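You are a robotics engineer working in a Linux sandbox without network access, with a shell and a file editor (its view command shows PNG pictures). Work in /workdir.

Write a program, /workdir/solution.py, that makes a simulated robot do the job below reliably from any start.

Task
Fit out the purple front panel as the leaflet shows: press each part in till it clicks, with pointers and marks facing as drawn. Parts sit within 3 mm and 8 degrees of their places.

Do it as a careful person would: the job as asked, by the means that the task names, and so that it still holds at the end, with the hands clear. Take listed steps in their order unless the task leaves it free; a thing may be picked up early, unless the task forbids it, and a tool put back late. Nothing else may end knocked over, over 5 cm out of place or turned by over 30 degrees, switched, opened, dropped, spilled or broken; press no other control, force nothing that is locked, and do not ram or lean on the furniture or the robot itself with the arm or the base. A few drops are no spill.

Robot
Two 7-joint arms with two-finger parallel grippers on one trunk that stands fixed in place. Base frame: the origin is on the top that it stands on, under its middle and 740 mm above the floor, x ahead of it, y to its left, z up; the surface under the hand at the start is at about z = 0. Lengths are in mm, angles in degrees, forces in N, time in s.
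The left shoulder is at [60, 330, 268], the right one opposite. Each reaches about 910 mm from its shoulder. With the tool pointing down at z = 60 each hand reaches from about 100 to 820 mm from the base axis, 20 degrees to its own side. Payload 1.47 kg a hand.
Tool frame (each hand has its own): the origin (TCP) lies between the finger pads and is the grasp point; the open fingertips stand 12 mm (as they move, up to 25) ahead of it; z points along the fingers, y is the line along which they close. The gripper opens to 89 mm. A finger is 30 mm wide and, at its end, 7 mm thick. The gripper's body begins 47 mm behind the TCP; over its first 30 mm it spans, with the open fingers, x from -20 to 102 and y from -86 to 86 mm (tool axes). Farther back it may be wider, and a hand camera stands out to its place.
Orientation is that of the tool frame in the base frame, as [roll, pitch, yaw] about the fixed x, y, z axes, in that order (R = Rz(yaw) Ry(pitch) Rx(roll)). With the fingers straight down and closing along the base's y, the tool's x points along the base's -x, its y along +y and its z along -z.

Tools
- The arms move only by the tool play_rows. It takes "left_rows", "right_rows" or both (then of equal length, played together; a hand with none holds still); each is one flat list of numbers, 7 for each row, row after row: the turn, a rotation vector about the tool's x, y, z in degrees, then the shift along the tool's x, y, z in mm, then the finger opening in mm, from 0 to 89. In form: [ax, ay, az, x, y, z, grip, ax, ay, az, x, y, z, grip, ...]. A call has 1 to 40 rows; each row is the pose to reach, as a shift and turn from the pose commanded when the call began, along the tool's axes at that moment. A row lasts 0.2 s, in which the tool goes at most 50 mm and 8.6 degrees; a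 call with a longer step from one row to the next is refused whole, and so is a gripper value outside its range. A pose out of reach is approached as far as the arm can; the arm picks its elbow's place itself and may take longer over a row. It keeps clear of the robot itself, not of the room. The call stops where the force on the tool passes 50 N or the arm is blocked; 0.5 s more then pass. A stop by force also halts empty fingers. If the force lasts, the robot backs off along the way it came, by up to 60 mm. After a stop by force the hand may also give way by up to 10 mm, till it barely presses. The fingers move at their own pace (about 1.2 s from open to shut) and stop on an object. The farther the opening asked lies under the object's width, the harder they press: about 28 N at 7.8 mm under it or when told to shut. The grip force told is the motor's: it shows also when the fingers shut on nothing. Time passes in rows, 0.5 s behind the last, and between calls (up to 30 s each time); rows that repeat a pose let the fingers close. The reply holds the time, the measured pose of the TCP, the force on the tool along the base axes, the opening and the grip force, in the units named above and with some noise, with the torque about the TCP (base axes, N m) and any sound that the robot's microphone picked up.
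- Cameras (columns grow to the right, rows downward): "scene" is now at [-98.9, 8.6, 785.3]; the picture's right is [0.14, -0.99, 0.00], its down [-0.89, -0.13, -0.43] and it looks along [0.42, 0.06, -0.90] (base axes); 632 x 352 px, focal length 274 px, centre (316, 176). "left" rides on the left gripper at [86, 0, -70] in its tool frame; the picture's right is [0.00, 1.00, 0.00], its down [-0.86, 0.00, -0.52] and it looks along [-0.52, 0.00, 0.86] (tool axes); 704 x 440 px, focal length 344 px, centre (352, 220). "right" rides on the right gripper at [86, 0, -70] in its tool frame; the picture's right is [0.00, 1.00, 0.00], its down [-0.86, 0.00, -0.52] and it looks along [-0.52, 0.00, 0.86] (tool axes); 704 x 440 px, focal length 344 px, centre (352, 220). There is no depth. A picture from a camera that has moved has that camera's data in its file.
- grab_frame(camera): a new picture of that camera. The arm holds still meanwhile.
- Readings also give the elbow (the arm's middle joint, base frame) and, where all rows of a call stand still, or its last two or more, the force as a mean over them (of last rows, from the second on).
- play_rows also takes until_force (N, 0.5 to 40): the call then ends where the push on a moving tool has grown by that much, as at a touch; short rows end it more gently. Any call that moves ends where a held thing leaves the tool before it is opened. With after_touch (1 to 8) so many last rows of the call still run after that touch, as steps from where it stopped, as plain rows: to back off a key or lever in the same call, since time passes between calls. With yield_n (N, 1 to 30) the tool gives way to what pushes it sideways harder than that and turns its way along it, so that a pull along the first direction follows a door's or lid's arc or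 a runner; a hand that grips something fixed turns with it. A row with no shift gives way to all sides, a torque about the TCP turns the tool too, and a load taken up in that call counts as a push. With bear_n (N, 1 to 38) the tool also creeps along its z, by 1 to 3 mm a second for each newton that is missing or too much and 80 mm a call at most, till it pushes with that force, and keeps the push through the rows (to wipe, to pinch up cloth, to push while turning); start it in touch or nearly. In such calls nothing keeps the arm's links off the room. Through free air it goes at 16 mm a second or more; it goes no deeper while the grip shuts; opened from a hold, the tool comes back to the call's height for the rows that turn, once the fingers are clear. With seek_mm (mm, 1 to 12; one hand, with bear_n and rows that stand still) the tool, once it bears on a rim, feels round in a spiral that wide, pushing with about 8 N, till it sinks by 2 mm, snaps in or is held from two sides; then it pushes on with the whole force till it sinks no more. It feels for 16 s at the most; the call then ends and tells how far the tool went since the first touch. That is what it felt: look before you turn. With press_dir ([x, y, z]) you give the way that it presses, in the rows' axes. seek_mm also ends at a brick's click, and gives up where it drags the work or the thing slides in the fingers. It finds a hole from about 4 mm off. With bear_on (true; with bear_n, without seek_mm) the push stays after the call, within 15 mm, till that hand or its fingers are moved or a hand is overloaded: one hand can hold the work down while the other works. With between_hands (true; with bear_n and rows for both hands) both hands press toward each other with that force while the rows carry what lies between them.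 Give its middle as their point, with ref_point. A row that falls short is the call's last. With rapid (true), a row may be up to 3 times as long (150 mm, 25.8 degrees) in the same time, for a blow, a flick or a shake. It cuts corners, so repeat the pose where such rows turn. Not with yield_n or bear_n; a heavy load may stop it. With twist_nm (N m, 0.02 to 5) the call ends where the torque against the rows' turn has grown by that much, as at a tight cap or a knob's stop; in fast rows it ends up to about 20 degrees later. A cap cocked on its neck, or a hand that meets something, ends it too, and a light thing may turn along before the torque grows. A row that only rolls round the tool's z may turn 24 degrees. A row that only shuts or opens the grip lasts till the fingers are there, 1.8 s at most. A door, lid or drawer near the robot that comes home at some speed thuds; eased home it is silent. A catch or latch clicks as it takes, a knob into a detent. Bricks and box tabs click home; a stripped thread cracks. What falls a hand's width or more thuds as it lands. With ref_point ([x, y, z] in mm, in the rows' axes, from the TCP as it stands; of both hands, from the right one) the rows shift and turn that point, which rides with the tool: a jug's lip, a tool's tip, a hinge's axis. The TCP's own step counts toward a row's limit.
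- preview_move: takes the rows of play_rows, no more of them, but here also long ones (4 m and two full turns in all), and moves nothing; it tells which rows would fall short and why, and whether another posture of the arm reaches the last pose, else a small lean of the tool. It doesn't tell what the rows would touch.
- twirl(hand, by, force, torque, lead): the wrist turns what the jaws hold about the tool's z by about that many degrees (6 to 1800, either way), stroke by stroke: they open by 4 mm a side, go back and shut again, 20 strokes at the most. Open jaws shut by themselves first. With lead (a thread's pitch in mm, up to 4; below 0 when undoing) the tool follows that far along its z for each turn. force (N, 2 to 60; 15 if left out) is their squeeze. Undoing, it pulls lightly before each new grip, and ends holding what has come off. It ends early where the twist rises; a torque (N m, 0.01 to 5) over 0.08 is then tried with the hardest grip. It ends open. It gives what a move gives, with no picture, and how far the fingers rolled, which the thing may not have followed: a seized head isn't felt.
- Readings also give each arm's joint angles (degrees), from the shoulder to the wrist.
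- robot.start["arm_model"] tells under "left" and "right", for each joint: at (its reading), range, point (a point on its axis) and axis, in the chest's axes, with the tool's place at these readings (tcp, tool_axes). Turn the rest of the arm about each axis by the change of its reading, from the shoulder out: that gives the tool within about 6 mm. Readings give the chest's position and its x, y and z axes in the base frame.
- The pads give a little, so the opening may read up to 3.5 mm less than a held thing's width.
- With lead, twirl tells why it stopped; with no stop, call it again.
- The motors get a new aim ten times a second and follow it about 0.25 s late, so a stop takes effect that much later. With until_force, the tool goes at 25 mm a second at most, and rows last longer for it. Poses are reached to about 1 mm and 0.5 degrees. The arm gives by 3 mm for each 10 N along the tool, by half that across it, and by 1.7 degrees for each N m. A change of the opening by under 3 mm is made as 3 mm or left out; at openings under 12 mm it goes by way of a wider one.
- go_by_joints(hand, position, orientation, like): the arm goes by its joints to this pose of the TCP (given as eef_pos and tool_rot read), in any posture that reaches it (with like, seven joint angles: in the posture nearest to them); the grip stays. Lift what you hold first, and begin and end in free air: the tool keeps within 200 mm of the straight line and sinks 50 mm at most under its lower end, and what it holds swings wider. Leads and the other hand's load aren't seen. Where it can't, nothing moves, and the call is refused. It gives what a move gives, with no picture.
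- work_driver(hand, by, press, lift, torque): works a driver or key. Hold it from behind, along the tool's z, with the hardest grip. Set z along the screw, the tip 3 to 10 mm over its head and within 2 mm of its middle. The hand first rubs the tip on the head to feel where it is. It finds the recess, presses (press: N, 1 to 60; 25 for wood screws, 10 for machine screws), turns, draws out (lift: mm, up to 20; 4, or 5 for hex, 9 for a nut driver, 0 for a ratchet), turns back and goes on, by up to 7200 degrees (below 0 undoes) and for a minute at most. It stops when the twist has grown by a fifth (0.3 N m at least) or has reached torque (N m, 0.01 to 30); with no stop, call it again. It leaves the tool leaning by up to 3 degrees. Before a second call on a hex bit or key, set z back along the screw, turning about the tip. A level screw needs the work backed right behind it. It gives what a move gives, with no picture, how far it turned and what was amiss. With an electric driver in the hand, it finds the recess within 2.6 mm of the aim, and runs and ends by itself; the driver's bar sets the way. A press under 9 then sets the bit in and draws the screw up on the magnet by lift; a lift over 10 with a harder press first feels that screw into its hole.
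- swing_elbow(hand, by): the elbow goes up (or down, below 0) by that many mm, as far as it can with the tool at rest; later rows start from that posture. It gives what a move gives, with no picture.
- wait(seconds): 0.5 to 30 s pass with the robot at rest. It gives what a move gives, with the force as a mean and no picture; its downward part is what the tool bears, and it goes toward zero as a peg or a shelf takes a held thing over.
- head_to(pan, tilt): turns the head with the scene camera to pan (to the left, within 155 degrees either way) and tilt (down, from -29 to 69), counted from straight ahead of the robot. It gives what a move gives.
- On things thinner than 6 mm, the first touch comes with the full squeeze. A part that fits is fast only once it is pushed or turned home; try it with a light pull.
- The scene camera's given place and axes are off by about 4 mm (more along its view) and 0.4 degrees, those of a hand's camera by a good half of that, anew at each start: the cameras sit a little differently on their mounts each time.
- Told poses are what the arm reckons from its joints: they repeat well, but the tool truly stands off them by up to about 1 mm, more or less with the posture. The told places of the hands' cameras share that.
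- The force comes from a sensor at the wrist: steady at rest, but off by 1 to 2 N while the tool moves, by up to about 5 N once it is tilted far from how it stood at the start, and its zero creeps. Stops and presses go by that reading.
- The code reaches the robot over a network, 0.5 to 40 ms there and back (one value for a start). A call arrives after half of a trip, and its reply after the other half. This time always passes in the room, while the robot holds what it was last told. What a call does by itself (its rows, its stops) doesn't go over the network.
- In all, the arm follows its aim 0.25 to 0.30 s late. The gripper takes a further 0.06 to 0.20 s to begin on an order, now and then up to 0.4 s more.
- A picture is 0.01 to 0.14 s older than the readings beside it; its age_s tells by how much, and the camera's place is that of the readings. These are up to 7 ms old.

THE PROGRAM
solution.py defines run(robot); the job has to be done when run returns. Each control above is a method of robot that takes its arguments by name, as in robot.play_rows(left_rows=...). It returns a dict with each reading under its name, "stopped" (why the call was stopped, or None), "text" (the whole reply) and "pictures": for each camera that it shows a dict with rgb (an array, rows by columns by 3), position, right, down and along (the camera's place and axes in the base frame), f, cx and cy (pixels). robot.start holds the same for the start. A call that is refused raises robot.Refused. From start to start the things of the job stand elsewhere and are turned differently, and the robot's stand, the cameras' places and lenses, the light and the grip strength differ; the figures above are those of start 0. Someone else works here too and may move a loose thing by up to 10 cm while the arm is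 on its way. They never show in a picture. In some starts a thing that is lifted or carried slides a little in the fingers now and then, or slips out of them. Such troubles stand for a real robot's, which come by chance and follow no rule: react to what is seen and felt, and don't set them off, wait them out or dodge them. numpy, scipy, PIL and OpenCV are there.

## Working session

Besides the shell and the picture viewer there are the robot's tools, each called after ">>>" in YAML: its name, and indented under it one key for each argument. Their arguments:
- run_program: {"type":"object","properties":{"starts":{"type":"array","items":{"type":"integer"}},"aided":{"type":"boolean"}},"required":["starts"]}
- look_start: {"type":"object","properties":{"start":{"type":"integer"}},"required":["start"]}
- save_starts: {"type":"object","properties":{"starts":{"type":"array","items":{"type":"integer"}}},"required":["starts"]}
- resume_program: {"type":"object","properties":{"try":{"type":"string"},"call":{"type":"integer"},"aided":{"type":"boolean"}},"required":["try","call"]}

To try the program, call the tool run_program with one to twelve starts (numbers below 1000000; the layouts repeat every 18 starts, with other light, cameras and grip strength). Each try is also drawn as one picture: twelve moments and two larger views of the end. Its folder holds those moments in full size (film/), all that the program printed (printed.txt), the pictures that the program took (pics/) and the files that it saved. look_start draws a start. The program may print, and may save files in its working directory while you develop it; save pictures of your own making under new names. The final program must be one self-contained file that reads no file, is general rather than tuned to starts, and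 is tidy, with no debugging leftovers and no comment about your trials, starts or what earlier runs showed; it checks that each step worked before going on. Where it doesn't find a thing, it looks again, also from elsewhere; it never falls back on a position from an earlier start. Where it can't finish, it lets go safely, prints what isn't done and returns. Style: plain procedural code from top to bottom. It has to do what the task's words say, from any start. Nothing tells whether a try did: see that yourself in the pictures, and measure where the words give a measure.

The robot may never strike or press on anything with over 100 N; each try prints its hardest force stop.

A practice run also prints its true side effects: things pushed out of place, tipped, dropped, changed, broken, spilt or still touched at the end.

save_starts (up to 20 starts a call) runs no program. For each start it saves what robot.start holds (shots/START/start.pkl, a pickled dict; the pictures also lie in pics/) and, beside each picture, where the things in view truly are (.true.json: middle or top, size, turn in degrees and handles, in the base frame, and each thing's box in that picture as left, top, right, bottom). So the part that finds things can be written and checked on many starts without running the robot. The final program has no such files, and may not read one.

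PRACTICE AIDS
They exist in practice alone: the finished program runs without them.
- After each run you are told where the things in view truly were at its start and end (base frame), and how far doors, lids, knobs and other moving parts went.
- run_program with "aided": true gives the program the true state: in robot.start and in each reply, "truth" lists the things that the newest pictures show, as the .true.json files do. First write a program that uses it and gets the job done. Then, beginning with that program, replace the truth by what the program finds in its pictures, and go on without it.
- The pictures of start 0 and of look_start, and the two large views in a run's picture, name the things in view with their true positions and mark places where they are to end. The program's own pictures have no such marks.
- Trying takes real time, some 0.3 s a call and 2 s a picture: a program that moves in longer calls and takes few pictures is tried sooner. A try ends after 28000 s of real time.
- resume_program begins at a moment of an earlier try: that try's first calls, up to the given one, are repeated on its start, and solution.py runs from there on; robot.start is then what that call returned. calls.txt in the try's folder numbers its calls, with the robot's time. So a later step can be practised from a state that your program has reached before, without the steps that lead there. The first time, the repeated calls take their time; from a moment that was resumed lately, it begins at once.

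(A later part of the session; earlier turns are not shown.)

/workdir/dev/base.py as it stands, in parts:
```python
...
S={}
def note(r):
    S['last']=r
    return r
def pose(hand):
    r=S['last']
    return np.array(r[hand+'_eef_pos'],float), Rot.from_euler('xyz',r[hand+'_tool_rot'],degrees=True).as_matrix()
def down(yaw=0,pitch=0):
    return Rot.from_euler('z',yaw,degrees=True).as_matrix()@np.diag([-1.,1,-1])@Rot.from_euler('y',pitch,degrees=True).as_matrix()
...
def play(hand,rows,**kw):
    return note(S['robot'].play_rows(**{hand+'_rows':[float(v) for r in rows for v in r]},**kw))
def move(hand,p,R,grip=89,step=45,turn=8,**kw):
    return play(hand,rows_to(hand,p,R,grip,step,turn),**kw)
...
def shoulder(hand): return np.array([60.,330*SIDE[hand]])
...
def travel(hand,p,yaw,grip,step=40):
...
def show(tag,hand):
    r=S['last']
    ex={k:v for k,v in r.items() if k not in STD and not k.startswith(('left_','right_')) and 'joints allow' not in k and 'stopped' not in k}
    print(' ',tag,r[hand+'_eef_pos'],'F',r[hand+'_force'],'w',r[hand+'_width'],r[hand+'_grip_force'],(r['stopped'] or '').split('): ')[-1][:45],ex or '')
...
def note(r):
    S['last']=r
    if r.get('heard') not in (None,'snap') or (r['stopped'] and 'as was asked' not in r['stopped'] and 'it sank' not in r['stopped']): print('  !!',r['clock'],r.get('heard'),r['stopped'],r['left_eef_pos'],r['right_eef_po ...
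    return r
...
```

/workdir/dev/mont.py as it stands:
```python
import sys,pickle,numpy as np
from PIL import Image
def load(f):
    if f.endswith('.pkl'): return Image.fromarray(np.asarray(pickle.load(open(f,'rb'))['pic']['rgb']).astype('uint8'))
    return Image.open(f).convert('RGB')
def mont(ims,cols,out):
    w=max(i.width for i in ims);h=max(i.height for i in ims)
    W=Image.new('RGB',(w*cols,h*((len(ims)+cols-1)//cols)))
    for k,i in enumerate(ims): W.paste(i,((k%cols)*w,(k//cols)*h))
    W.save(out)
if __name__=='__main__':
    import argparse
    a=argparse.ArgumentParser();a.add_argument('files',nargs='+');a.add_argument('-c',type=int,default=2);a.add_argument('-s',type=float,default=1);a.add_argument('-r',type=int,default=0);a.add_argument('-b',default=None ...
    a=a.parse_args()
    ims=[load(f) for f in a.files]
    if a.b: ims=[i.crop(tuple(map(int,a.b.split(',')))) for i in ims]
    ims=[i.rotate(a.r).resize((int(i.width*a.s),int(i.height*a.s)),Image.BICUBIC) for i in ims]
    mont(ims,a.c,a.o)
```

>>> run_program:
  starts: [4,10,13,16,19,22]
  aided: true

```text
start 4: the program ran to its end; ended at 356 s after 216 calls; force stops 0; side effects: none; picture: runs/008_start4/film.png
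truly, at the start (base frame, mm): black cable socket middle [382.0, 299.0, 16.0], turned 106.0 degrees; red cable socket middle [423.0, -150.0, 16.0], turned 17.0 degrees; red dust cap middle [197.0, -77.0, 10.0], turned -172.0 degrees; green pilot lamp middle [181.0, 144.0, 14.0], turned 5.0 degrees; yellow pilot lamp middle [491.0, 78.0, 14.0], turned 157.0 degrees; large knob middle [288.0, -107.0, 9.0], turned 64.0 degrees; small knob middle [420.0, -70.0, 9.0], turned -109.0 degrees; rocker switch middle [269.0, -33.0, 15.0], turned -27.0 degrees; amp meter middle [460.0, 254.0, 12.0], turned 108.0 degrees; vent grille middle [290.0, 323.0, 8.0], turned 98.0 degrees; leaflet middle [627.0, 142.0, 133.0], turned -89.0 degrees; front panel middle [345.0, 105.0, 30.0], turned -90.0 degrees; snubber capacitor middle [395.0, 695.0, 13.0], turned -105.0 degrees; terminal boot middle [255.0, 645.0, 14.0], turned -10.0 degrees
truly, at the end (base frame, mm): black cable socket middle [266.0, 145.0, 36.0], turned 45.0 degrees; red cable socket middle [266.0, 66.0, 36.0], turned 18.0 degrees; red dust cap middle [266.0, 66.0, 53.0], turned -171.0 degrees; green pilot lamp middle [435.0, 97.0, 38.0], turned 6.0 degrees; yellow pilot lamp middle [435.0, 52.0, 38.0], turned 158.0 degrees; large knob middle [381.0, 152.0, 50.0], turned -90.0 degrees; small knob middle [381.0, 99.0, 50.0], turned -90.0 degrees; rocker switch middle [381.0, 52.0, 37.0], turned -90.0 degrees; amp meter middle [433.0, 150.0, 36.0], turned -90.0 degrees; vent grille middle [320.0, 105.0, 39.0], turned -90.0 degrees
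30.8 27.9  
   held [0.6 0.5 0.5] -90.0 0
  touch 10.3 [380.8, 151.7, 71.3] F [0.4, -0.2, 0.7] w 30.8 27.9 the force on the tool changed by as much as w 
  seek 11.8 [380.1, 150.6, 69.8] F [-0.6, -0.4, 0.1] w 30.8 27.9 it sank and bears again, or is held from two  {'the right tool went since the first touch': [-1.1, -1.8, -1.4], 'heard': 'snap'}
   [381.0, 151.0, 50.0] -90.0 0 [40.0, 59.0]
   jump 2.1 1.7 [ 0. -0. -0.  0. -0. -0.  0.] [-0.4 -0.3 -0.1]
red dust cap right 0 0 zg 34.9 331.6 427
  shut [197.1, -77.5, 35.0] F [0.1, -0.4, -0.1] w 20.8 28.5  
   held [0.1 0.9 0.2] -171.0 0
  touch 8.1 [265.9, 64.9, 78.8] F [0.2, -0.5, 0.7] w 20.8 28.1 the force on the tool changed by as much as w 
  seek 9.5 [266.2, 64.4, 77.4] F [-0.4, -1.2, 0.5] w 20.8 28.5 it sank and bears again, or is held from two  {'the right tool went since the first touch': [0.1, -0.9, -1.2], 'heard': 'snap'}
   [266.0, 66.0, 53.0] -171.0 0 [43.0, 63.0]
   jump 3.7 5.5 [ 2. -0. -2. -0. -1. -0.  0.] [-0.5 -0.2  0. ]

start 10: the program ran to its end; ended at 414 s after 224 calls; force stops 0; side effects: none; picture: runs/008_start10/film.png
truly, at the start (base frame, mm): black cable socket middle [150.0, 1.0, 16.0], turned -147.0 degrees; black dust cap middle [298.0, 126.0, 10.0], turned 153.0 degrees; red cable socket middle [325.0, -301.0, 16.0], turned -153.0 degrees; red dust cap middle [392.0, -138.0, 10.0], turned -178.0 degrees; green pilot lamp middle [392.0, -261.0, 14.0], turned -113.0 degrees; yellow pilot lamp middle [496.0, -51.0, 14.0], turned -93.0 degrees; large knob middle [347.0, 161.0, 9.0], turned 74.0 degrees; small knob middle [360.0, -209.0, 9.0], turned 38.0 degrees; rocker switch middle [342.0, -138.0, 15.0], turned -130.0 degrees; amp meter middle [419.0,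 150.0, 12.0], turned 110.0 degrees; vent grille middle [363.0, 259.0, 8.0], turned 143.0 degrees; front panel middle [345.0, 5.0, 30.0], turned -90.0 degrees; leaflet middle [629.0, 5.0, 133.0], turned -90.0 degrees
truly, at the end (base frame, mm): black cable socket middle [266.0, 45.0, 36.0], turned -147.0 degrees; black dust cap middle [298.0, 126.0, 10.0], turned 153.0 degrees; red cable socket middle [266.0, -35.0, 36.0], turned 148.0 degrees; red dust cap middle [266.0, -35.0, 53.0], turned -178.0 degrees; green pilot lamp middle [435.0, -3.0, 38.0], turned -172.0 degrees; yellow pilot lamp middle [435.0, -48.0, 38.0], turned -93.0 degrees; large knob middle [381.0, 52.0, 50.0], turned -91.0 degrees; small knob middle [381.0, -1.0, 50.0], turned -90.0 degrees; rocker switch middle [381.0, -48.0, 38.0], turned -90.0 degrees; amp meter middle [433.0, 50.0, 36.0], turned -90.0 degrees; vent grille middle [320.0, 5.0, 39.0], turned -90.0 degrees; finned heatsink middle [315.0, 825.0, 33.0], turned -90.0 degrees
, or is held from two  {'the left tool went since the first touch': [-1.5, 0.5, -1.1], 'heard': 'snap'}
   [381.0, 52.0, 50.0] -91.0 0 [40.0, 59.0]
   jump 3.4 3.1 [ 3. -0. -3.  0. -1. -0.  1.] [-0.3 -0.3 -0.3]
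   jump 3.7 3.4 [-2. -0.  2.  0.  0. -0. -0.] [-0.6  0.6  0. ]
red dust cap right 0 0 zg 34.9 378.8 479
  shut [391.9, -137.6, 35.1] F [-0.5, -0.2, 0.5] w 20.8 28.2  
   held [0.2 0.5 0.3] -178.0 1
  touch 7.8 [265.8, -35.2, 79.1] F [-0.9, -0.1, 1.1] w 20.8 27.5 the force on the tool changed by as much as w 
  seek 9.3 [265.5, -34.8, 77.6] F [-1.4, -1.3, 1.3] w 20.8 28.4 it sank and bears again, or is held from two  {'the right tool went since the first touch': [-0.4, -0.2, -1.1], 'heard': 'snap'}
   [266.0, -35.0, 53.0] -178.0 0 [43.0, 63.0]
   jump 3.3 2.3 [ 3.  0. -3. -0. -1. -0.  1.] [-0.7  0.  -0.2]
   jump 3.5 2.8 [-1.  0.  1. -0.  0.  0. -1.] [-0.2 -0.2 -0.7]
black dust cap left 0 0 zg 34.9 403.1 511
blocked
   jump 3.5 2.4 [ 3.  0. -2. -0. -1.  0.  1.] [-0.7 -0.  -0.1]

start 13: the program ran to its end; ended at 390 s after 232 calls; force stops 0; side effects: none; picture: runs/008_start13/film.png
truly, at the start (base frame, mm): black cable socket middle [400.0, 179.0, 16.0], turned -159.0 degrees; black dust cap middle [230.0, -146.0, 10.0], turned -74.0 degrees; red cable socket middle [292.0, -192.0, 16.0], turned 178.0 degrees; red dust cap middle [308.0, -145.0, 10.0], turned 170.0 degrees; green pilot lamp middle [319.0, 165.0, 14.0], turned 68.0 degrees; yellow pilot lamp middle [420.0, -333.0, 14.0], turned 168.0 degrees; large knob middle [260.0, 177.0, 9.0], turned 126.0 degrees; small knob middle [458.0, -164.0, 9.0], turned -129.0 degrees; rocker switch middle [173.0, -177.0, 15.0], turned -141.0 degrees; amp meter middle [461.0, 204.0, 12.0], turned -82.0 degrees; vent grille middle [346.0, 291.0, 8.0], turned -98.0 degrees; front panel middle [345.0, 5.0, 30.0], turned -90.0 degrees; leaflet middle [614.0, 23.0, 133.0], turned -92.0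 degrees; thermal switch middle [330.0, 550.0, 10.0], turned -90.0 degrees; terminal boot middle [255.0, 545.0, 14.0], turned -10.0 degrees; snubber capacitor middle [395.0, 595.0, 13.0], turned -105.0 degrees
truly, at the end (base frame, mm): black cable socket middle [266.0, 45.0, 36.0], turned -159.0 degrees; black dust cap middle [266.0, 45.0, 53.0], turned -75.0 degrees; red cable socket middle [266.0, -35.0, 36.0], turned 178.0 degrees; red dust cap middle [266.0, -35.0, 53.0], turned 170.0 degrees; green pilot lamp middle [435.0, -3.0, 38.0], turned 68.0 degrees; yellow pilot lamp middle [435.0, -48.0, 38.0], turned 108.0 degrees; large knob middle [381.0, 52.0, 50.0], turned -90.0 degrees; small knob middle [381.0, -1.0, 50.0], turned -90.0 degrees; rocker switch middle [381.0, -48.0, 38.0], turned -90.0 degrees; amp meter middle [433.0, 50.0, 36.0], turned -90.0 degrees; vent grille middle [320.0, 5.0, 39.0], turned -90.0 degrees
.4 27.8  
   held [-0.7 -0.2  0.1] 170.0 0
  touch 8.0 [266.5, -34.5, 78.9] F [0.4, 0.2, 0.7] w 20.4 27.6 the force on the tool changed by as much as w 
  seek 9.2 [266.6, -34.7, 77.7] F [0.3, -0.5, -0.2] w 20.4 28.1 it sank and bears again, or is held from two  {'the right tool went since the first touch': [-0.4, -0.5, -1.0], 'heard': 'snap'}
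   [266.0, -35.0, 53.0] 170.0 0 [43.0, 63.0]
   jump 1.2 0.8 [ 1. -0. -1.  0. -0. -0.  1.] [-0.6 -0.1 -0.1]
black dust cap right 0 0 zg 34.9 368.5 473
  shut [230.1, -145.8, 34.5] F [0.4, 0.2, 0.1] w 20.7 27.9  
   held [ 0.6 -0.5  0.9] -75.0 0
  touch 8.2 [265.8, 45.1, 78.7] F [0.2, 0.1, 0.8] w 20.7 27.8 the force on the tool changed by as much as w 
  seek 9.5 [265.7, 45.2, 77.4] F [-0.4, -0.9, 1.9] w 20.7 27.9 it sank and bears again, or is held from two  {'the right tool went since the first touch': [-0.3, -0.6, -0.9], 'heard': 'snap'}
   [266.0, 45.0, 53.0] -75.0 0 [43.0, 63.0]
   jump 3.3 3.6 [ 3. -0. -2. -0. -1. -0.  1.] [-0.6  0.1  0.3]

start 16: the program ran to its end; ended at 390 s after 205 calls; force stops 0; side effects: none; picture: runs/008_start16/film.png
truly, at the start (base frame, mm): black cable socket middle [118.0, -62.0, 16.0], turned 29.0 degrees; black dust cap middle [391.0, 143.0, 10.0], turned 39.0 degrees; red cable socket middle [196.0, -207.0, 16.0], turned -153.0 degrees; red dust cap middle [316.0, -198.0, 10.0], turned 163.0 degrees; green pilot lamp middle [475.0, -286.0, 14.0], turned -83.0 degrees; yellow pilot lamp middle [370.0, -152.0, 14.0], turned -89.0 degrees; large knob middle [124.0, 146.0, 9.0], turned 112.0 degrees; small knob middle [445.0, -160.0, 9.0], turned -136.0 degrees; rocker switch middle [497.0, 46.0, 15.0], turned -65.0 degrees; amp meter middle [371.0, 347.0, 12.0], turned -179.0 degrees; vent grille middle [415.0, 258.0, 8.0], turned 126.0 degrees; leaflet middle [629.0, 5.0, 133.0], turned -90.0 degrees; front panel middle [345.0, 5.0, 30.0], turned -90.0 degrees
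truly, at the end (base frame, mm): black cable socket middle [118.0, -62.0, 16.0], turned 29.0 degrees; black dust cap middle [267.0, 47.0, 19.0], turned 111.0 degrees; red cable socket middle [196.0, -207.0, 16.0], turned -153.0 degrees; red dust cap middle [278.0, -51.0, 19.0], turned -134.0 degrees; green pilot lamp middle [435.0, -3.0, 38.0], turned -144.0 degrees; yellow pilot lamp middle [435.0, -48.0, 38.0], turned -88.0 degrees; large knob middle [381.0, 52.0, 50.0], turned -90.0 degrees; small knob middle [381.0, -1.0, 50.0], turned -91.0 degrees; rocker switch middle [381.0, -49.0, 38.0], turned -90.0 degrees; amp meter middle [433.0, 50.0, 36.0], turned -90.0 degrees; vent grille middle [320.0, 5.0, 39.0], turned -90.0 degrees
 [21.0, 51.0]
  top [266.2, -35.8, 73.5] F [0.3, 0.3, 0.2] w 0.0 22.9 the force on the tool changed by as much as w 
  bear [266.8, -34.6, 62.3] F [-2.0, -3.9, 15.1] w 0.0 22.1  
   [278.0, -51.0, 19.0] -134.0 90 [4.0, 33.0]
   jump 3.5 3.6 [ 3. -0. -3.  0. -1. -0.  1.] [-0.1  0.  -0.1]
   jump 3.7 3.9 [-3.  0.  3. -0.  0.  0. -0.] [ 0.1 -0.3 -0.6]
black dust cap left 0 0 zg 34.9 350.2 444
  shut [390.8, 143.2, 35.1] F [0.0, 0.3, 0.4] w 20.7 27.8  
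   held [-0.1  0.1  0. ] 38.0 0
  touch 20.9 [266.1, 45.0, 66.0] F [-0.2, 0.1, 0.4] w 20.7 27.3  
  seek 23.5 [264.5, 44.6, 63.4] F [0.4, 1.2, 1.4] w 20.7 27.9 it sank and bears again, or is held from two  {'the left tool went since the first touch': [-2.5, 0.9, -1.3]}
  loose [267.0, 47.0, 19.0] 111.0 90 [8.0, 29.0]
  top [265.7, 45.0, 64.5] F [-0.1, 0.1, 0.4] w 0.0 23.1  
  bear [266.3, 44.1, 62.3] F [-10.4, 11.1, 34.9] w 0.0 22.0  
   [267.0, 47.0, 19.0] 111.0 90 [8.0, 29.0]
   jump 3.5 3.5 [ 3.  0. -2. -0. -1. -0.  1.] [-0.2  0.1  0.4]

start 19: the program ran to its end; ended at 323 s after 191 calls; force stops 0; side effects: none; picture: runs/008_start19/film.png
truly, at the start (base frame, mm): black cable socket middle [495.0, 24.0, 16.0], turned -162.0 degrees; black dust cap middle [503.0, 267.0, 10.0], turned 29.0 degrees; red cable socket middle [444.0, -196.0, 16.0], turned 27.0 degrees; red dust cap middle [284.0, -178.0, 10.0], turned -142.0 degrees; green pilot lamp middle [124.0, -165.0, 14.0], turned 24.0 degrees; yellow pilot lamp middle [240.0, -301.0, 14.0], turned -98.0 degrees; large knob middle [448.0, 373.0, 9.0], turned 53.0 degrees; small knob middle [177.0, -67.0, 9.0], turned -176.0 degrees; rocker switch middle [285.0, -355.0, 15.0], turned 34.0 degrees; amp meter middle [255.0, 287.0, 12.0], turned 157.0 degrees; vent grille middle [415.0, 170.0, 8.0], turned -155.0 degrees; front panel middle [345.0, 5.0, 30.0], turned -90.0 degrees; leaflet middle [629.0, 5.0, 133.0], turned -90.0 degrees
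truly, at the end (base frame, mm): black cable socket middle [266.0, 45.0, 36.0], turned -162.0 degrees; black dust cap middle [266.0, 45.0, 53.0], turned -31.0 degrees; red cable socket middle [266.0, -35.0, 36.0], turned -33.0 degrees; red dust cap middle [266.0, -35.0, 53.0], turned -143.0 degrees; green pilot lamp middle [124.0, -165.0, 14.0], turned 24.0 degrees; yellow pilot lamp middle [240.0, -301.0, 14.0], turned -98.0 degrees; large knob middle [381.0, 52.0, 50.0], turned -90.0 degrees; small knob middle [381.0, -1.0, 50.0], turned -90.0 degrees; rocker switch middle [381.0, -48.0, 38.0], turned -90.0 degrees; amp meter middle [344.0, 214.0, 12.0], turned 56.0 degrees; vent grille middle [320.0, 5.0, 39.0], turned -90.0 degrees
35.1, 79.5] F [-0.2, 0.4, 1.3] w 20.9 27.9 the force on the tool changed by as much as w 
  seek 8.7 [266.0, -34.5, 78.2] F [-0.2, -0.3, 0.1] w 20.9 27.7 it sank and bears again, or is held from two  {'the right tool went since the first touch': [-0.7, -0.1, -1.0], 'heard': 'snap'}
   [266.0, -35.0, 53.0] -143.0 0 [43.0, 63.0]
   jump 3.6 2.8 [ 2. -0. -2.  0. -1. -0.  1.] [-0.4  0.   0. ]
   jump 2.9 2.6 [ 0.  0. -0. -0. -0. -0.  0.] [ 1.1 -0.6  0. ]
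black dust cap left 60 0 zg 34.9 300.0 354
  shut [503.0, 267.0, 35.4] F [0.6, -0.2, -0.4] w 20.9 28.1  
   held [ 0.6  0.2 -0.3] -31.0 0
  touch 7.3 [266.0, 45.1, 79.6] F [0.3, -0.1, 0.5] w 20.9 27.3 the force on the tool changed by as much as w 
  seek 8.5 [266.2, 44.5, 78.4] F [-0.7, 1.0, 1.8] w 20.9 27.7 it sank and bears again, or is held from two  {'the left tool went since the first touch': [-0.2, 0.0, -1.2], 'heard': 'snap'}
   [266.0, 45.0, 53.0] -31.0 0 [43.0, 63.0]
   jump 3.4 2.4 [ 4.  0. -3. -0. -1. -0.  1.] [-0.6  0.6  0.5]

start 22: the program ran to its end; ended at 351 s after 211 calls; force stops 0; side effects: none; picture: runs/008_start22/film.png
truly, at the start (base frame, mm): black cable socket middle [382.0, 299.0, 16.0], turned 106.0 degrees; red cable socket middle [423.0, -150.0, 16.0], turned 17.0 degrees; red dust cap middle [197.0, -77.0, 10.0], turned -172.0 degrees; green pilot lamp middle [181.0, 144.0, 14.0], turned 5.0 degrees; yellow pilot lamp middle [491.0, 78.0, 14.0], turned 157.0 degrees; large knob middle [288.0, -107.0, 9.0], turned 64.0 degrees; small knob middle [420.0, -70.0, 9.0], turned -109.0 degrees; rocker switch middle [269.0, -33.0, 15.0], turned -26.0 degrees; amp meter middle [460.0, 254.0, 12.0], turned 108.0 degrees; vent grille middle [290.0, 323.0, 8.0], turned 98.0 degrees; front panel middle [345.0, 105.0, 30.0], turned -90.0 degrees; leaflet middle [627.0, 142.0, 133.0], turned -89.0 degrees
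truly, at the end (base frame, mm): black cable socket middle [266.0, 145.0, 36.0], turned 45.0 degrees; red cable socket middle [266.0, 65.0, 36.0], turned 17.0 degrees; red dust cap middle [266.0, 65.0, 53.0], turned -171.0 degrees; green pilot lamp middle [435.0, 97.0, 38.0], turned 6.0 degrees; yellow pilot lamp middle [435.0, 52.0, 38.0], turned 157.0 degrees; large knob middle [381.0, 152.0, 50.0], turned -99.0 degrees; small knob middle [381.0, 99.0, 50.0], turned -90.0 degrees; rocker switch middle [381.0, 52.0, 37.0], turned -90.0 degrees; amp meter middle [433.0, 150.0, 36.0], turned -90.0 degrees; vent grille middle [320.0, 105.0, 39.0], turned -90.0 degrees
30.8 28.0  
   held [-0.8 -0.6  0.3] -99.0 0
  touch 9.6 [381.3, 152.2, 72.0] F [0.1, -0.2, 0.5] w 30.4 27.6 the force on the tool changed by as much as w 
  seek 12.1 [381.8, 153.2, 69.5] F [-0.6, -1.1, -1.2] w 30.4 27.7 it sank and bears again, or is held from two  {'the right tool went since the first touch': [0.3, 0.7, -2.5], 'heard': 'snap'}
   [381.0, 152.0, 50.0] -99.0 0 [40.0, 59.0]
   jump 2.2 2.4 [-0.  0.  0. -0. -0. -0. -0.] [0.2 0.  0. ]
red dust cap right 0 0 zg 34.9 330.5 431
  shut [197.3, -76.8, 35.4] F [0.0, -0.4, 0.2] w 20.7 27.6  
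   held [-0.6 -1.2  0. ] -171.0 1
  touch 7.7 [265.6, 65.2, 79.2] F [0.1, 0.2, 0.9] w 20.7 27.6 the force on the tool changed by as much as w 
  seek 8.9 [265.8, 65.5, 78.0] F [-0.2, -1.4, 1.2] w 20.7 28.1 it sank and bears again, or is held from two  {'the right tool went since the first touch': [-0.1, -0.3, -1.1], 'heard': 'snap'}
   [266.0, 65.0, 53.0] -171.0 0 [43.0, 63.0]
   jump 3.4 2.8 [ 3.  0. -3. -0. -1.  0.  1.] [-0.1 -0.5  0.2]
```

```bash
cd /workdir; for d in runs/0{08,09,10,11,12,13}*; do echo $d; grep -a -A1 '!!\|LOST\|refused\|blocked\|loose\|bear \[' $d/printed.txt | grep -v '^--\|jump' | cut -c1-210; done
```

```text
runs/008_start10
  loose [381.0, -48.0, 38.0] -89.0 0 [23.0, 53.0]
  top [381.3, -48.5, 76.9] F [0.0, -0.2, 1.6] w 0.0 22.3 the force on the tool changed by as much as w 
  bear [382.3, -47.7, 75.7] F [-10.0, -9.2, 33.4] w 0.0 22.2  
   [381.0, -47.0, 38.0] -90.0 0 [23.0, 53.0]
blocked
runs/008_start13
  loose [380.0, -49.0, 38.0] -90.0 0 [23.0, 53.0]
  top [377.1, -53.4, 76.8] F [0.2, 0.1, 1.2] w 0.0 22.4 the force on the tool changed by as much as w 
  bear [377.8, -52.5, 75.4] F [-4.1, -10.3, 31.1] w 0.0 22.0  
   [381.0, -48.0, 38.0] -89.0 0 [23.0, 53.0]
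runs/008_start16
  loose [380.0, -47.0, 38.0] -90.0 0 [23.0, 53.0]
  top [380.6, -47.6, 77.3] F [0.1, -0.1, 1.2] w 0.0 21.7 the force on the tool changed by as much as w 
  bear [381.8, -48.9, 75.9] F [-7.9, 8.9, 30.0] w 0.0 22.2  
   [381.0, -48.0, 38.0] -90.0 0 [23.0, 53.0]
  loose [265.0, -37.0, 36.0] 170.0 30 [21.0, 51.0]
  top [266.2, -35.8, 73.5] F [0.3, 0.3, 0.2] w 0.0 22.9 the force on the tool changed by as much as w 
  bear [266.8, -34.6, 62.3] F [-2.0, -3.9, 15.1] w 0.0 22.1  
   [278.0, -51.0, 19.0] -134.0 90 [4.0, 33.0]
  loose [267.0, 47.0, 19.0] 111.0 90 [8.0, 29.0]
  top [265.7, 45.0, 64.5] F [-0.1, 0.1, 0.4] w 0.0 23.1  
  bear [266.3, 44.1, 62.3] F [-10.4, 11.1, 34.9] w 0.0 22.0  
   [267.0, 47.0, 19.0] 111.0 90 [8.0, 29.0]
runs/008_start19
  loose [380.0, -48.0, 38.0] -90.0 0 [23.0, 53.0]
  top [379.2, -49.0, 77.3] F [0.2, 0.1, 0.4] w 0.0 22.7 the force on the tool changed by as much as w 
  bear [381.0, -48.0, 75.6] F [-7.5, -8.1, 30.4] w 0.0 22.3  
   [381.0, -48.0, 38.0] -89.0 0 [23.0, 53.0]
  !! 198.5 None stopped in row 16 (left hand): the held thing left the tool; the commanded pose is now the measured one [357.8, 198.9, 105.2] [125.8, -704.3, 279.8]
STOP stopped in row 16 (left hand): the held thing left the tool; the commanded pose is now the measured one
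  LOST [357.8, 198.9, 105.2] F [0.4, -0.2, -0.6] w 21.6 1.7 the held thing left the tool; the commanded p 
   {'name': 'amp meter', 'centre': [344.0, 214.0, 12.0], 'size': [49.0, 30.0, 23.0], 'yaw': 56.0, 'tilt': 0, 'foot_top_z': [0.0, 23.0]}
runs/008_start22
  loose [380.0, 52.0, 38.0] -89.0 0 [23.0, 53.0]
  top [378.7, 50.9, 74.5] F [-0.4, -0.3, 0.4] w 0.0 22.2 the force on the tool changed by as much as w 
  bear [379.1, 51.4, 73.0] F [-9.5, -11.8, 29.9] w 0.0 22.1  {'heard': 'snap'}
   [381.0, 52.0, 37.0] -90.0 0 [22.0, 52.0]
runs/008_start4
  loose [320.0, 105.0, 40.0] -90.0 0 [32.0, 48.0]
  top [320.7, 105.0, 72.7] F [-0.1, 0.3, 0.8] w 0.0 21.8 the force on the tool changed by as much as w 
  bear [321.6, 104.1, 71.2] F [-10.1, 10.2, 33.0] w 0.0 22.5  {'heard': 'snap'}
   [320.0, 105.0, 39.0] -90.0 0 [31.0, 47.0]
  loose [382.0, 52.0, 37.0] -90.0 0 [22.0, 52.0]
  top [381.3, 52.1, 73.3] F [0.2, 0.4, 0.8] w 0.0 22.8 the force on the tool changed by as much as w 
  bear [381.4, 52.4, 72.9] F [-11.7, -13.7, 32.6] w 0.0 22.1  
   [382.0, 52.0, 37.0] -90.0 0 [22.0, 52.0]
runs/009*
runs/010*
runs/011*
runs/012*
runs/013*grep: runs/009*/printed.txt: No such file or directory
grep: runs/010*/printed.txt: No such file or directory
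grep: runs/011*/printed.txt: No such file or directory
grep: runs/012*/printed.txt: No such file or directory
grep: runs/013*/printed.txt: No such file or directory
```

```bash
cd /workdir; for d in runs/008*; do echo $d; grep -a -A5 '^rocker' $d/printed.txt | grep -v '^--\|jump' | sed 's/the force on the tool changed by as much as w//; s/it sank and bears again, or is held from two//; s/the .* tool went since the first touch//' | cut -c1-170; done; for d in runs/008*; do grep -a '   held' $d/printed.txt | tr -s ' ' | sed 's/held//' | tr '\n' ' '; echo; done; python3 - <<'EOF'
import pickle
for s in (10,4):
    t=pickle.load(open(f'runs/008_start{s}/rocker_switch_hover.pkl','rb'))['last']['clock']
    print([l.strip() for l in open(f'runs/008_start{s}/calls.txt') if t-.01<=float(l.split()[1])<t+30])
EOF
```

```text
runs/008_start10
rocker switch right -40 0 zg 39.9 151.3 170
  shut [342.0, -137.7, 39.9] F [0.1, -0.1, 0.4] w 24.8 27.6  
   held [-0.1  0.  -0.2] -90.0 0
  touch 13.7 [381.0, -48.1, 63.2] F [-0.1, -0.1, 0.7] w 24.8 27.9  
  seek 13.6 [381.3, -48.3, 63.3] F [-2.4, -1.4, 12.6] w 24.8 27.7  {'': [0.1, -0.5, 0.1]}
  loose [381.0, -48.0, 38.0] -89.0 0 [23.0, 53.0]
runs/008_start13
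rocker switch right -51 0 zg 39.9 128.6 142
  shut [172.7, -177.3, 39.9] F [0.3, 0.2, -0.1] w 24.9 28.2  
   held [-1.1 -0.1  0.6] -90.0 1
  touch 13.6 [381.5, -47.7, 63.3] F [0.1, -0.1, 0.7] w 24.9 28.3  
  seek 13.8 [380.6, -48.9, 63.1] F [8.6, 12.5, 3.4] w 24.9 28.5  {'': [-1.2, -1.3, 0.1]}
  loose [380.0, -49.0, 38.0] -90.0 0 [23.0, 53.0]
runs/008_start16
rocker switch left 25 0 zg 39.9 80.2 82
  shut [496.8, 45.6, 39.7] F [-0.2, -0.1, 0.0] w 24.8 28.7  
   held [ 0.2  0.5 -0.1] -90.0 1
  touch 13.5 [381.7, -47.7, 63.4] F [-0.4, 0.0, 0.7] w 24.8 28.1  
  seek 13.4 [380.1, -48.0, 63.5] F [-0.5, 2.4, 10.2] w 24.8 28.1  {'': [-1.5, -0.2, 0.2]}
  loose [380.0, -47.0, 38.0] -90.0 0 [23.0, 53.0]
runs/008_start19
rocker switch right 124 0 zg 39.9 134.2 147
  shut [284.9, -355.0, 40.0] F [0.2, 0.5, 0.4] w 24.8 27.8  
   held [-0.9 -0.6  0.3] -90.0 0
  touch 13.6 [381.3, -47.2, 63.3] F [0.5, 0.2, 0.8] w 24.8 27.7  
  seek 13.4 [381.3, -47.6, 63.5] F [2.6, 0.1, 8.1] w 24.8 27.8  {'': [-0.1, -0.6, 0.2]}
  loose [380.0, -48.0, 38.0] -90.0 0 [23.0, 53.0]
runs/008_start22
rocker switch right 334 270 zg 39.5 133.0 148
  shut [269.2, -33.1, 39.1] F [-0.4, -0.2, 0.0] w 32.0 27.6  
   held [-0.9 -0.8  0.7] -90.0 0
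  touch 1.3 [380.7, 52.2, 75.2] F [-0.1, -0.6, -0.1] w 32.0 28.2  
  seek 14.2 [380.7, 52.6, 62.3] F [2.6, 0.9, 6.1] w 32.0 27.1  {'': [-0.5, 0.2, 0.0]}
  loose [380.0, 52.0, 38.0] -89.0 0 [23.0, 53.0]
runs/008_start4
rocker switch right 333 270 zg 39.5 143.5 171
  shut [269.0, -32.5, 39.6] F [0.4, -0.2, -0.1] w 32.0 27.5  
   held [ 0.8  0.7 -0.2] -90.0 1
  touch -1.1 [381.5, 52.5, 77.6] F [0.0, -0.3, 0.5] w 32.0 28.6  
  seek 14.5 [380.9, 51.7, 62.0] F [-0.9, -1.5, 2.6] w 32.0 28.4   {'': [-1.1, -1.5, -15.5]}
  loose [382.0, 52.0, 37.0] -90.0 0 [22.0, 52.0]
  [ 0. -0.5 -0.7] 148.0 0   [-0.4 0.5 -0.3] -147.0 0   [ 0. -0.5 0.2] -90.0 0   [-0.1 0. -0.2] -90.0 0   [ 1.1 -0.1 -4.3] -90.0 1   [ 0.9 -0.6 0.9] -94.0 1   [ 0.4 -0.1 -0.3] -174.0 0   [-0.1 -0.4 -0.4] -90.0 1   [0.2 0.7 0.1] -90.0 0   [0.2 0.5 0.3] -178.0 1 
  [ 0.1 -0.8 0. ] 178.0 0   [-0.4 -0.2 -1.1] -159.0 0   [ 0.5 0.3 -0.6] -90.0 0   [-1.1 -0.1 0.6] -90.0 1   [-1. -0.6 -0.5] -90.0 1   [ 0.3 -0.7 0.4] 107.0 0   [0.6 0.4 0.4] 68.0 0   [ 0.2 -0.2 -0. ] -90.0 1   [ 1.2 -0.2 -1.1] -90.0 0   [-0.7 -0.2 0.1] 170.0 0   [ 0.6 -0.5 0.9] -75.0 0 
  [ 0.1 -0.5 0.2] -90.0 0   [ 0.2 0.5 -0.1] -90.0 1   [ 0.2 -0.3 0. ] -90.0 1   [ 0. -0.2 -0.1] -89.0 1   [-0.7 -0.2 0.5] -143.0 1   [ 0.6 -0.2 -0.2] -91.0 0   [ 0.1 0.4 -0.6] -90.0 1   [0.3 0.3 0.8] 163.0 1   [-0.1 0.1 0. ] 38.0 0 
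  [-0.6 -0.5 -1.1] -33.0 0   [-0.2 -0.5 -0.8] -162.0 1   [-0.2 0.3 0. ] -90.0 0   [-0.9 -0.6 0.3] -90.0 0   [-1.3 -0.4 0.6] -90.0 1   [-0.5 -0.2 -1.1] -90.0 0   [-0.4 -0.7 -0.1] -143.0 1   [ 0.6 0.2 -0.3] -31.0 0 
  [-0.1 -0.4 0. ] 17.0 0   [ 0.7 -0.1 -0.2] 46.0 1   [ 0.2 -1.3 -2.2] -90.0 0   [-0.9 -0.8 0.7] -90.0 0   [ 1.2 0.1 -0.2] -90.0 0   [-0.8 -0.1 -0. ] 157.0 0   [-0.1 -0.7 -0.6] 5.0 2   [-0.6 -0.3 0.3] -90.0 0   [-0.8 -0.6 0.3] -99.0 0   [-0.6 -1.2 0. ] -171.0 1 
  [-1. 0.7 0.2] 18.0 0   [-0.3 0.2 -1. ] 45.0 0   [ 0.2 -0.6 -0.2] -90.0 0   [ 0.8 0.7 -0.2] -90.0 1   [-0.3 0.2 0. ] -90.0 0   [-0.8 0.1 0.3] 157.0 0   [ 0.1 -0.3 -0.1] 5.0 0   [0.2 0.7 0.6] -90.0 1   [0.6 0.5 0.5] -90.0 0   [0.1 0.9 0.2] -171.0 0 
['95 161.9 s play_rows', '96 161.9 s grab_frame', '97 164.9 s play_rows', '98 182.0 s play_rows', '99 183.6 s play_rows', '100 184.8 s play_rows', '101 186.1 s play_rows', '102 186.1 s grab_frame', '103 188.3 s play_rows', '104 189.4 s play_rows', '105 191.2 s play_rows', '106 191.2 s grab_frame']
['99 155.4 s play_rows', '100 155.4 s grab_frame', '101 157.0 s play_rows', '102 161.3 s play_rows', '103 162.5 s play_rows', '104 163.6 s play_rows', '105 165.0 s play_rows', '106 165.0 s grab_frame', '107 167.7 s play_rows', '108 168.8 s play_rows', '109 170.6 s play_rows', '110 170.6 s grab_frame', '111 174.0 s go_by_joints', '112 177.7 s go_by_joints', '113 177.7 s grab_frame', '114 179.0 s play_rows', '115 180.5 s play_rows', '116 182.5 s play_rows', '117 184.4 s play_rows', '118 184.4 s grab_frame']
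```

```bash
cd /workdir; cat dev/base.py > solution.py; cat >> solution.py <<'EOF'
def run(robot):
    S['robot']=robot; note(robot.start); h='right'; G=0
    def tr():
        t=[t for t in robot.grab_frame(camera=h)['truth'] if 'rocker' in t['name']][0]; print('   true',t['centre'],t['yaw'],t['tilt'],t['foot_top_z'])
    show('start',h); tr()
    if pose(h)[0][1]>0:
        for i in range(3):
            play(h,[[0,0,0,0,0,-3,G]]*3); show('pull',h)
        tr()
        if pose(h)[0][2]>69:
            play(h,[[0,0,0,0,0,z,G] for z in np.arange(2,28,2)],until_force=4); show('touch',h)
    play(h,[[0]*6+[G]]*3,bear_n=10); show('bear10',h)
    play(h,[[0]*6+[G]]*3,bear_n=16); show('bear16',h)
    play(h,[[0]*6+[G]]*3,bear_n=22); show('bear22',h)
    play(h,[[0]*6+[G]]*3,bear_n=28); show('bear28',h); tr()
    note(robot.wait(seconds=.5)); show('wait',h)
    for i in range(4):
        play(h,[[0,0,0,0,0,-3,G]]*3); show('pull',h)
    tr()
EOF
```

```text
(no output)
```

>>> resume_program:
  try: "runs/008_start4"
  call: 102
  aided: true

```text
start 4: the program ran to its end; ended at 177 s after 17 calls; force stops 0; side effects: panel is still touched; panel switch is still touched; picture: runs/009_start4/film.png
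truly, at the start (base frame, mm): black cable socket middle [382.0, 299.0, 16.0], turned 106.0 degrees; red cable socket middle [423.0, -150.0, 16.0], turned 17.0 degrees; red dust cap middle [197.0, -77.0, 10.0], turned -172.0 degrees; green pilot lamp middle [181.0, 144.0, 14.0], turned 5.0 degrees; yellow pilot lamp middle [491.0, 78.0, 14.0], turned 157.0 degrees; large knob middle [288.0, -107.0, 9.0], turned 64.0 degrees; small knob middle [420.0, -70.0, 9.0], turned -109.0 degrees; rocker switch middle [269.0, -33.0, 15.0], turned -27.0 degrees; amp meter middle [460.0, 254.0, 12.0], turned 108.0 degrees; vent grille middle [290.0, 323.0, 8.0], turned 98.0 degrees; leaflet middle [627.0, 142.0, 133.0], turned -89.0 degrees; front panel middle [345.0, 105.0, 30.0], turned -90.0 degrees; snubber capacitor middle [395.0, 695.0, 13.0], turned -105.0 degrees; terminal boot middle [255.0, 645.0, 14.0], turned -10.0 degrees
truly, at the end (base frame, mm): black cable socket middle [267.0, 145.0, 35.0], turned 45.0 degrees; red cable socket middle [267.0, 66.0, 35.0], turned 18.0 degrees; red dust cap middle [197.0, -77.0, 10.0], turned -172.0 degrees; green pilot lamp middle [181.0, 144.0, 14.0], turned 5.0 degrees; yellow pilot lamp middle [491.0, 78.0, 14.0], turned 157.0 degrees; large knob middle [288.0, -107.0, 9.0], turned 64.0 degrees; small knob middle [420.0, -70.0, 9.0], turned -109.0 degrees; rocker switch middle [382.0, 53.0, 37.0], turned -90.0 degrees; amp meter middle [460.0, 254.0, 12.0], turned 108.0 degrees; vent grille middle [321.0, 106.0, 39.0], turned -90.0 degrees; front panel middle [346.0, 106.0, 29.0], turned -90.0 degrees; leaflet middle [627.0, 142.0, 133.0], turned -89.0 degrees; snubber capacitor middle [395.0, 695.0, 13.0], turned -105.0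 degrees
  start [380.9, 51.6, 61.8] F [-0.9, -1.5, 2.6] w 32.0 27.4 it sank and bears again, or is held from two  {'the right tool went since the first touch': [-1.1, -1.5, -15.5]}
   true [381.0, 52.0, 37.0] -90.0 0 [22.0, 52.0]
  pull [380.8, 51.7, 64.7] F [0.1, -0.1, -0.3] w 32.0 28.4  
  pull [381.5, 52.6, 67.9] F [0.2, -0.4, -0.2] w 32.0 28.1  
  pull [381.4, 52.6, 70.9] F [-0.1, -0.6, 0.0] w 32.0 27.7  
   true [382.0, 53.0, 46.0] -90.0 0 [31.0, 61.0]
  touch [381.4, 52.7, 63.2] F [0.3, -0.4, 0.2] w 32.0 27.8 the force on the tool changed by as much as w 
  bear10 [381.5, 52.7, 63.0] F [-3.9, -5.5, 12.6] w 32.0 28.2  
  bear16 [381.5, 52.7, 63.0] F [-5.9, -7.7, 16.6] w 32.0 27.9  
  bear22 [381.4, 52.3, 62.0] F [-7.2, -9.6, 21.2] w 32.0 27.6  {'heard': 'snap'}
  !! 171.0 pop None [126.1, 704.2, 279.6] [381.4, 52.4, 62.0]
  bear28 [381.4, 52.4, 62.0] F [-10.0, -13.3, 29.7] w 32.0 27.7  {'heard': 'pop'}
   true [382.0, 53.0, 37.0] -90.0 0 [22.0, 52.0]
  wait [381.4, 52.4, 62.0] F [-10.3, -13.2, 29.6] w 32.0 27.7  
  pull [381.4, 52.4, 62.0] F [-8.1, -10.4, 23.1] w 32.0 28.4  
  pull [381.5, 52.4, 62.0] F [-5.7, -7.9, 17.0] w 32.0 27.4  
  pull [381.5, 52.4, 62.0] F [-3.4, -5.2, 11.1] w 32.0 27.5  
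  pull [381.5, 52.4, 62.1] F [-1.4, -2.4, 4.7] w 32.0 27.8  
   true [382.0, 53.0, 37.0] -90.0 0 [22.0, 52.0]
```

>>> resume_program:
  try: "runs/008_start10"
  call: 97
  aided: true

```text
start 10: the program ran to its end; ended at 175 s after 12 calls; force stops 0; side effects: panel is still touched; panel switch is still touched; picture: runs/010_start10/film.png
truly, at the start (base frame, mm): black cable socket middle [150.0, 1.0, 16.0], turned -147.0 degrees; black dust cap middle [298.0, 126.0, 10.0], turned 153.0 degrees; red cable socket middle [325.0, -301.0, 16.0], turned -153.0 degrees; red dust cap middle [392.0, -138.0, 10.0], turned -178.0 degrees; green pilot lamp middle [392.0, -261.0, 14.0], turned -113.0 degrees; yellow pilot lamp middle [496.0, -51.0, 14.0], turned -93.0 degrees; large knob middle [347.0, 161.0, 9.0], turned 74.0 degrees; small knob middle [360.0, -209.0, 9.0], turned 38.0 degrees; rocker switch middle [342.0, -138.0, 15.0], turned -130.0 degrees; amp meter middle [419.0, 150.0, 12.0], turned 110.0 degrees; vent grille middle [363.0, 259.0, 8.0], turned 143.0 degrees; front panel middle [345.0, 5.0, 30.0], turned -90.0 degrees; leaflet middle [629.0, 5.0, 133.0], turned -90.0 degrees
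truly, at the end (base frame, mm): black cable socket middle [266.0, 45.0, 36.0], turned -147.0 degrees; black dust cap middle [298.0, 126.0, 10.0], turned 153.0 degrees; red cable socket middle [266.0, -35.0, 36.0], turned 148.0 degrees; red dust cap middle [392.0, -138.0, 10.0], turned -178.0 degrees; green pilot lamp middle [392.0, -261.0, 14.0], turned -113.0 degrees; yellow pilot lamp middle [496.0, -51.0, 14.0], turned -93.0 degrees; large knob middle [347.0, 161.0, 9.0], turned 74.0 degrees; small knob middle [360.0, -209.0, 9.0], turned 38.0 degrees; rocker switch middle [381.0, -48.0, 38.0], turned -90.0 degrees; amp meter middle [419.0, 150.0, 12.0], turned 110.0 degrees; vent grille middle [320.0, 5.0, 39.0], turned -90.0 degrees; front panel middle [345.0, 5.0, 29.0], turned -90.0 degrees; leaflet middle [629.0, 5.0, 133.0], turned -90.0 degrees; finned heatsink middle [315.0, 825.0, 33.0], turned -90.0 degrees
  start [381.4, -47.8, 63.2] F [-0.1, -0.1, 0.7] w 24.8 28.1 the force on the tool changed by as much as w 
   true [381.0, -48.0, 38.0] -90.0 0 [23.0, 53.0]
  bear10 [381.6, -47.6, 63.1] F [-4.1, -4.1, 11.7] w 24.8 28.1  
  bear16 [381.6, -47.6, 63.1] F [-5.9, -4.3, 16.1] w 24.8 28.5  
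  bear22 [381.6, -47.6, 63.1] F [-8.6, -6.7, 23.0] w 24.8 28.0  
  bear28 [381.6, -47.6, 63.1] F [-10.4, -8.3, 27.6] w 24.8 27.7  
   true [381.0, -48.0, 38.0] -90.0 0 [23.0, 53.0]
  wait [381.6, -47.6, 63.1] F [-10.4, -8.2, 27.6] w 24.8 28.2  
  pull [381.6, -47.5, 63.1] F [-8.5, -6.6, 22.8] w 24.8 27.8  
  pull [381.6, -47.5, 63.1] F [-6.1, -4.5, 16.2] w 24.8 28.4  
  pull [381.6, -47.6, 63.1] F [-3.2, -2.0, 9.1] w 24.8 27.7  
  pull [381.6, -47.7, 63.2] F [-0.4, 1.5, 2.7] w 24.8 28.1  
   true [381.0, -48.0, 38.0] -90.0 0 [23.0, 53.0]
```

```bash
cd /workdir; cat dev/base.py > solution.py; cat >> solution.py <<'EOF'
def shift(h,d,G,n=1,**kw):
    return play(h,[[0,0,0,*(pose(h)[1].T@np.array(d)),G]]*n,**kw)
def push(h,G):
    tot=np.zeros(3); inward=shoulder(h)-pose(h)[0][:2]; inward/=np.linalg.norm(inward)
    for F in (9,14,19,24,29,34):
        f=np.array(S['last'][h+'_force']); dz=(F-f[2])/1.8
        d=np.r_[f[:2]/4+.3*dz*inward,-dz]; tot+=d
        r=shift(h,d,G); show(f'push{F} {tot.round(1)} T{r[h+"_ft_torque"]}',h)
        if r.get('heard'): break
    shift(h,-tot,G); show('relax',h)
def run(robot):
    S['robot']=robot; note(robot.start); h='right'; G=0
    def tr():
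        t=[t for t in robot.grab_frame(camera=h)['truth'] if 'rocker' in t['name']][0]; print('   true',t['centre'],t['yaw'],t['tilt'],t['foot_top_z'])
    play(h,[[0]*6+[33]]); shift(h,[0,0,30],33)
    travel(h,[381-6,-48,90],-90,0); shift(h,[0,0,0],0); move(h,[375,-48,84],down(-90),0)
    play(h,[[0,0,0,0,0,z,G] for z in np.arange(2,28,2)],until_force=4); show('touch',h)
    push(h,0); tr()
    push(h,0); tr()
    shift(h,[0,0,30],0)
    t=S['last']['clock']; play(h,[[0,0,a,0,0,0,0] for a in (22,44,66,88)]); print(S['last']['clock']-t,S['last']['right_joint angles'])
EOF
```

```text
(no output)
```

>>> resume_program:
  try: "runs/008_start10"
  call: 97
  aided: true

```text
start 10: the program ran to its end; ended at 184 s after 21 calls; force stops 0; side effects: none; picture: runs/011_start10/film.png
truly, at the start (base frame, mm): black cable socket middle [150.0, 1.0, 16.0], turned -147.0 degrees; black dust cap middle [298.0, 126.0, 10.0], turned 153.0 degrees; red cable socket middle [325.0, -301.0, 16.0], turned -153.0 degrees; red dust cap middle [392.0, -138.0, 10.0], turned -178.0 degrees; green pilot lamp middle [392.0, -261.0, 14.0], turned -113.0 degrees; yellow pilot lamp middle [496.0, -51.0, 14.0], turned -93.0 degrees; large knob middle [347.0, 161.0, 9.0], turned 74.0 degrees; small knob middle [360.0, -209.0, 9.0], turned 38.0 degrees; rocker switch middle [342.0, -138.0, 15.0], turned -130.0 degrees; amp meter middle [419.0, 150.0, 12.0], turned 110.0 degrees; vent grille middle [363.0, 259.0, 8.0], turned 143.0 degrees; front panel middle [345.0, 5.0, 30.0], turned -90.0 degrees; leaflet middle [629.0, 5.0, 133.0], turned -90.0 degrees
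truly, at the end (base frame, mm): black cable socket middle [266.0, 45.0, 36.0], turned -147.0 degrees; black dust cap middle [298.0, 126.0, 10.0], turned 153.0 degrees; red cable socket middle [266.0, -35.0, 36.0], turned 148.0 degrees; red dust cap middle [392.0, -138.0, 10.0], turned -178.0 degrees; green pilot lamp middle [392.0, -261.0, 14.0], turned -113.0 degrees; large knob middle [347.0, 161.0, 9.0], turned 74.0 degrees; small knob middle [360.0, -209.0, 9.0], turned 38.0 degrees; rocker switch middle [381.0, -48.0, 37.0], turned -90.0 degrees; amp meter middle [419.0, 150.0, 12.0], turned 110.0 degrees; vent grille middle [320.0, 5.0, 39.0], turned -90.0 degrees; front panel middle [345.0, 5.0, 30.0], turned -90.0 degrees; leaflet middle [629.0, 5.0, 133.0], turned -90.0 degrees; large flange nut middle [240.0, 605.0, 6.0], turned -73.0 degrees; terminal boot middle [255.0, 545.0, 14.0], turned -10.0 degrees; large flange nut middle [295.0, 605.0, 6.0], turned -39.0 degrees; finned heatsink middle [315.0, 825.0, 33.0], turned -90.0 degrees
  touch [375.9, -47.1, 74.0] F [-0.2, -0.2, 0.9] w 0.0 22.6 the force on the tool changed by as much as w 
  push9 [-1.1 -1.  -4.5] T[-0.04, -0.03, 0.0] [375.7, -47.3, 73.8] F [-0.7, -0.6, 7.5] w 0.0 22.0  
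  push14 [-2.  -1.8 -8.1] T[-0.06, -0.03, -0.01] [375.7, -47.2, 73.6] F [-1.5, -1.8, 14.7] w 0.0 23.0  
  push19 [ -2.9  -2.8 -10.5] T[-0.01, -0.03, -0.01] [375.4, -47.6, 72.6] F [-1.0, -0.4, 15.6] w 0.0 22.5  {'heard': 'snap'}
  relax [375.4, -47.5, 73.5] F [0.1, -0.2, -0.2] w 0.0 22.5  
   true [381.0, -48.0, 37.0] -90.0 0 [22.0, 52.0]
  push9 [-1.1 -1.1 -5.1] T[0.0, 0.03, 0.0] [375.0, -47.8, 72.7] F [-1.2, -1.6, 7.2] w 0.0 22.7  
  push14 [-2.3 -2.2 -8.9] T[-0.05, 0.01, 0.01] [374.9, -47.8, 72.6] F [-2.2, -2.7, 15.1] w 0.0 22.7  
  push19 [ -3.3  -3.3 -11.1] T[-0.01, -0.02, 0.01] [374.9, -47.9, 72.6] F [-1.6, -1.1, 17.6] w 0.0 22.8  
  push24 [ -4.5  -4.3 -14.6] T[-0.04, -0.03, 0.02] [374.8, -48.0, 72.5] F [-1.7, -1.4, 22.9] w 0.0 22.6  
  push29 [ -5.7  -5.4 -18. ] T[-0.11, -0.08, 0.03] [374.8, -48.1, 72.4] F [-3.0, -2.5, 30.4] w 0.0 22.5  
  push34 [ -6.9  -6.4 -20. ] T[-0.12, -0.09, 0.05] [374.7, -48.1, 72.4] F [-2.8, -2.1, 33.5] w 0.0 22.0  
  relax [375.3, -47.7, 73.2] F [0.1, 0.0, 0.1] w 0.0 22.5  
   true [381.0, -48.0, 37.0] -90.0 0 [22.0, 52.0]
1.3000000000000114 [40.4, 2.4, 1.4, 136.7, -0.3, 40.9, 40.7]
```

```bash
cd /workdir; python3 dev/mont.py runs/008_start{4,13,16}/survey_{left1,right0}.pkl -s 0.8 -c 2
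```

```text
(no output)
```

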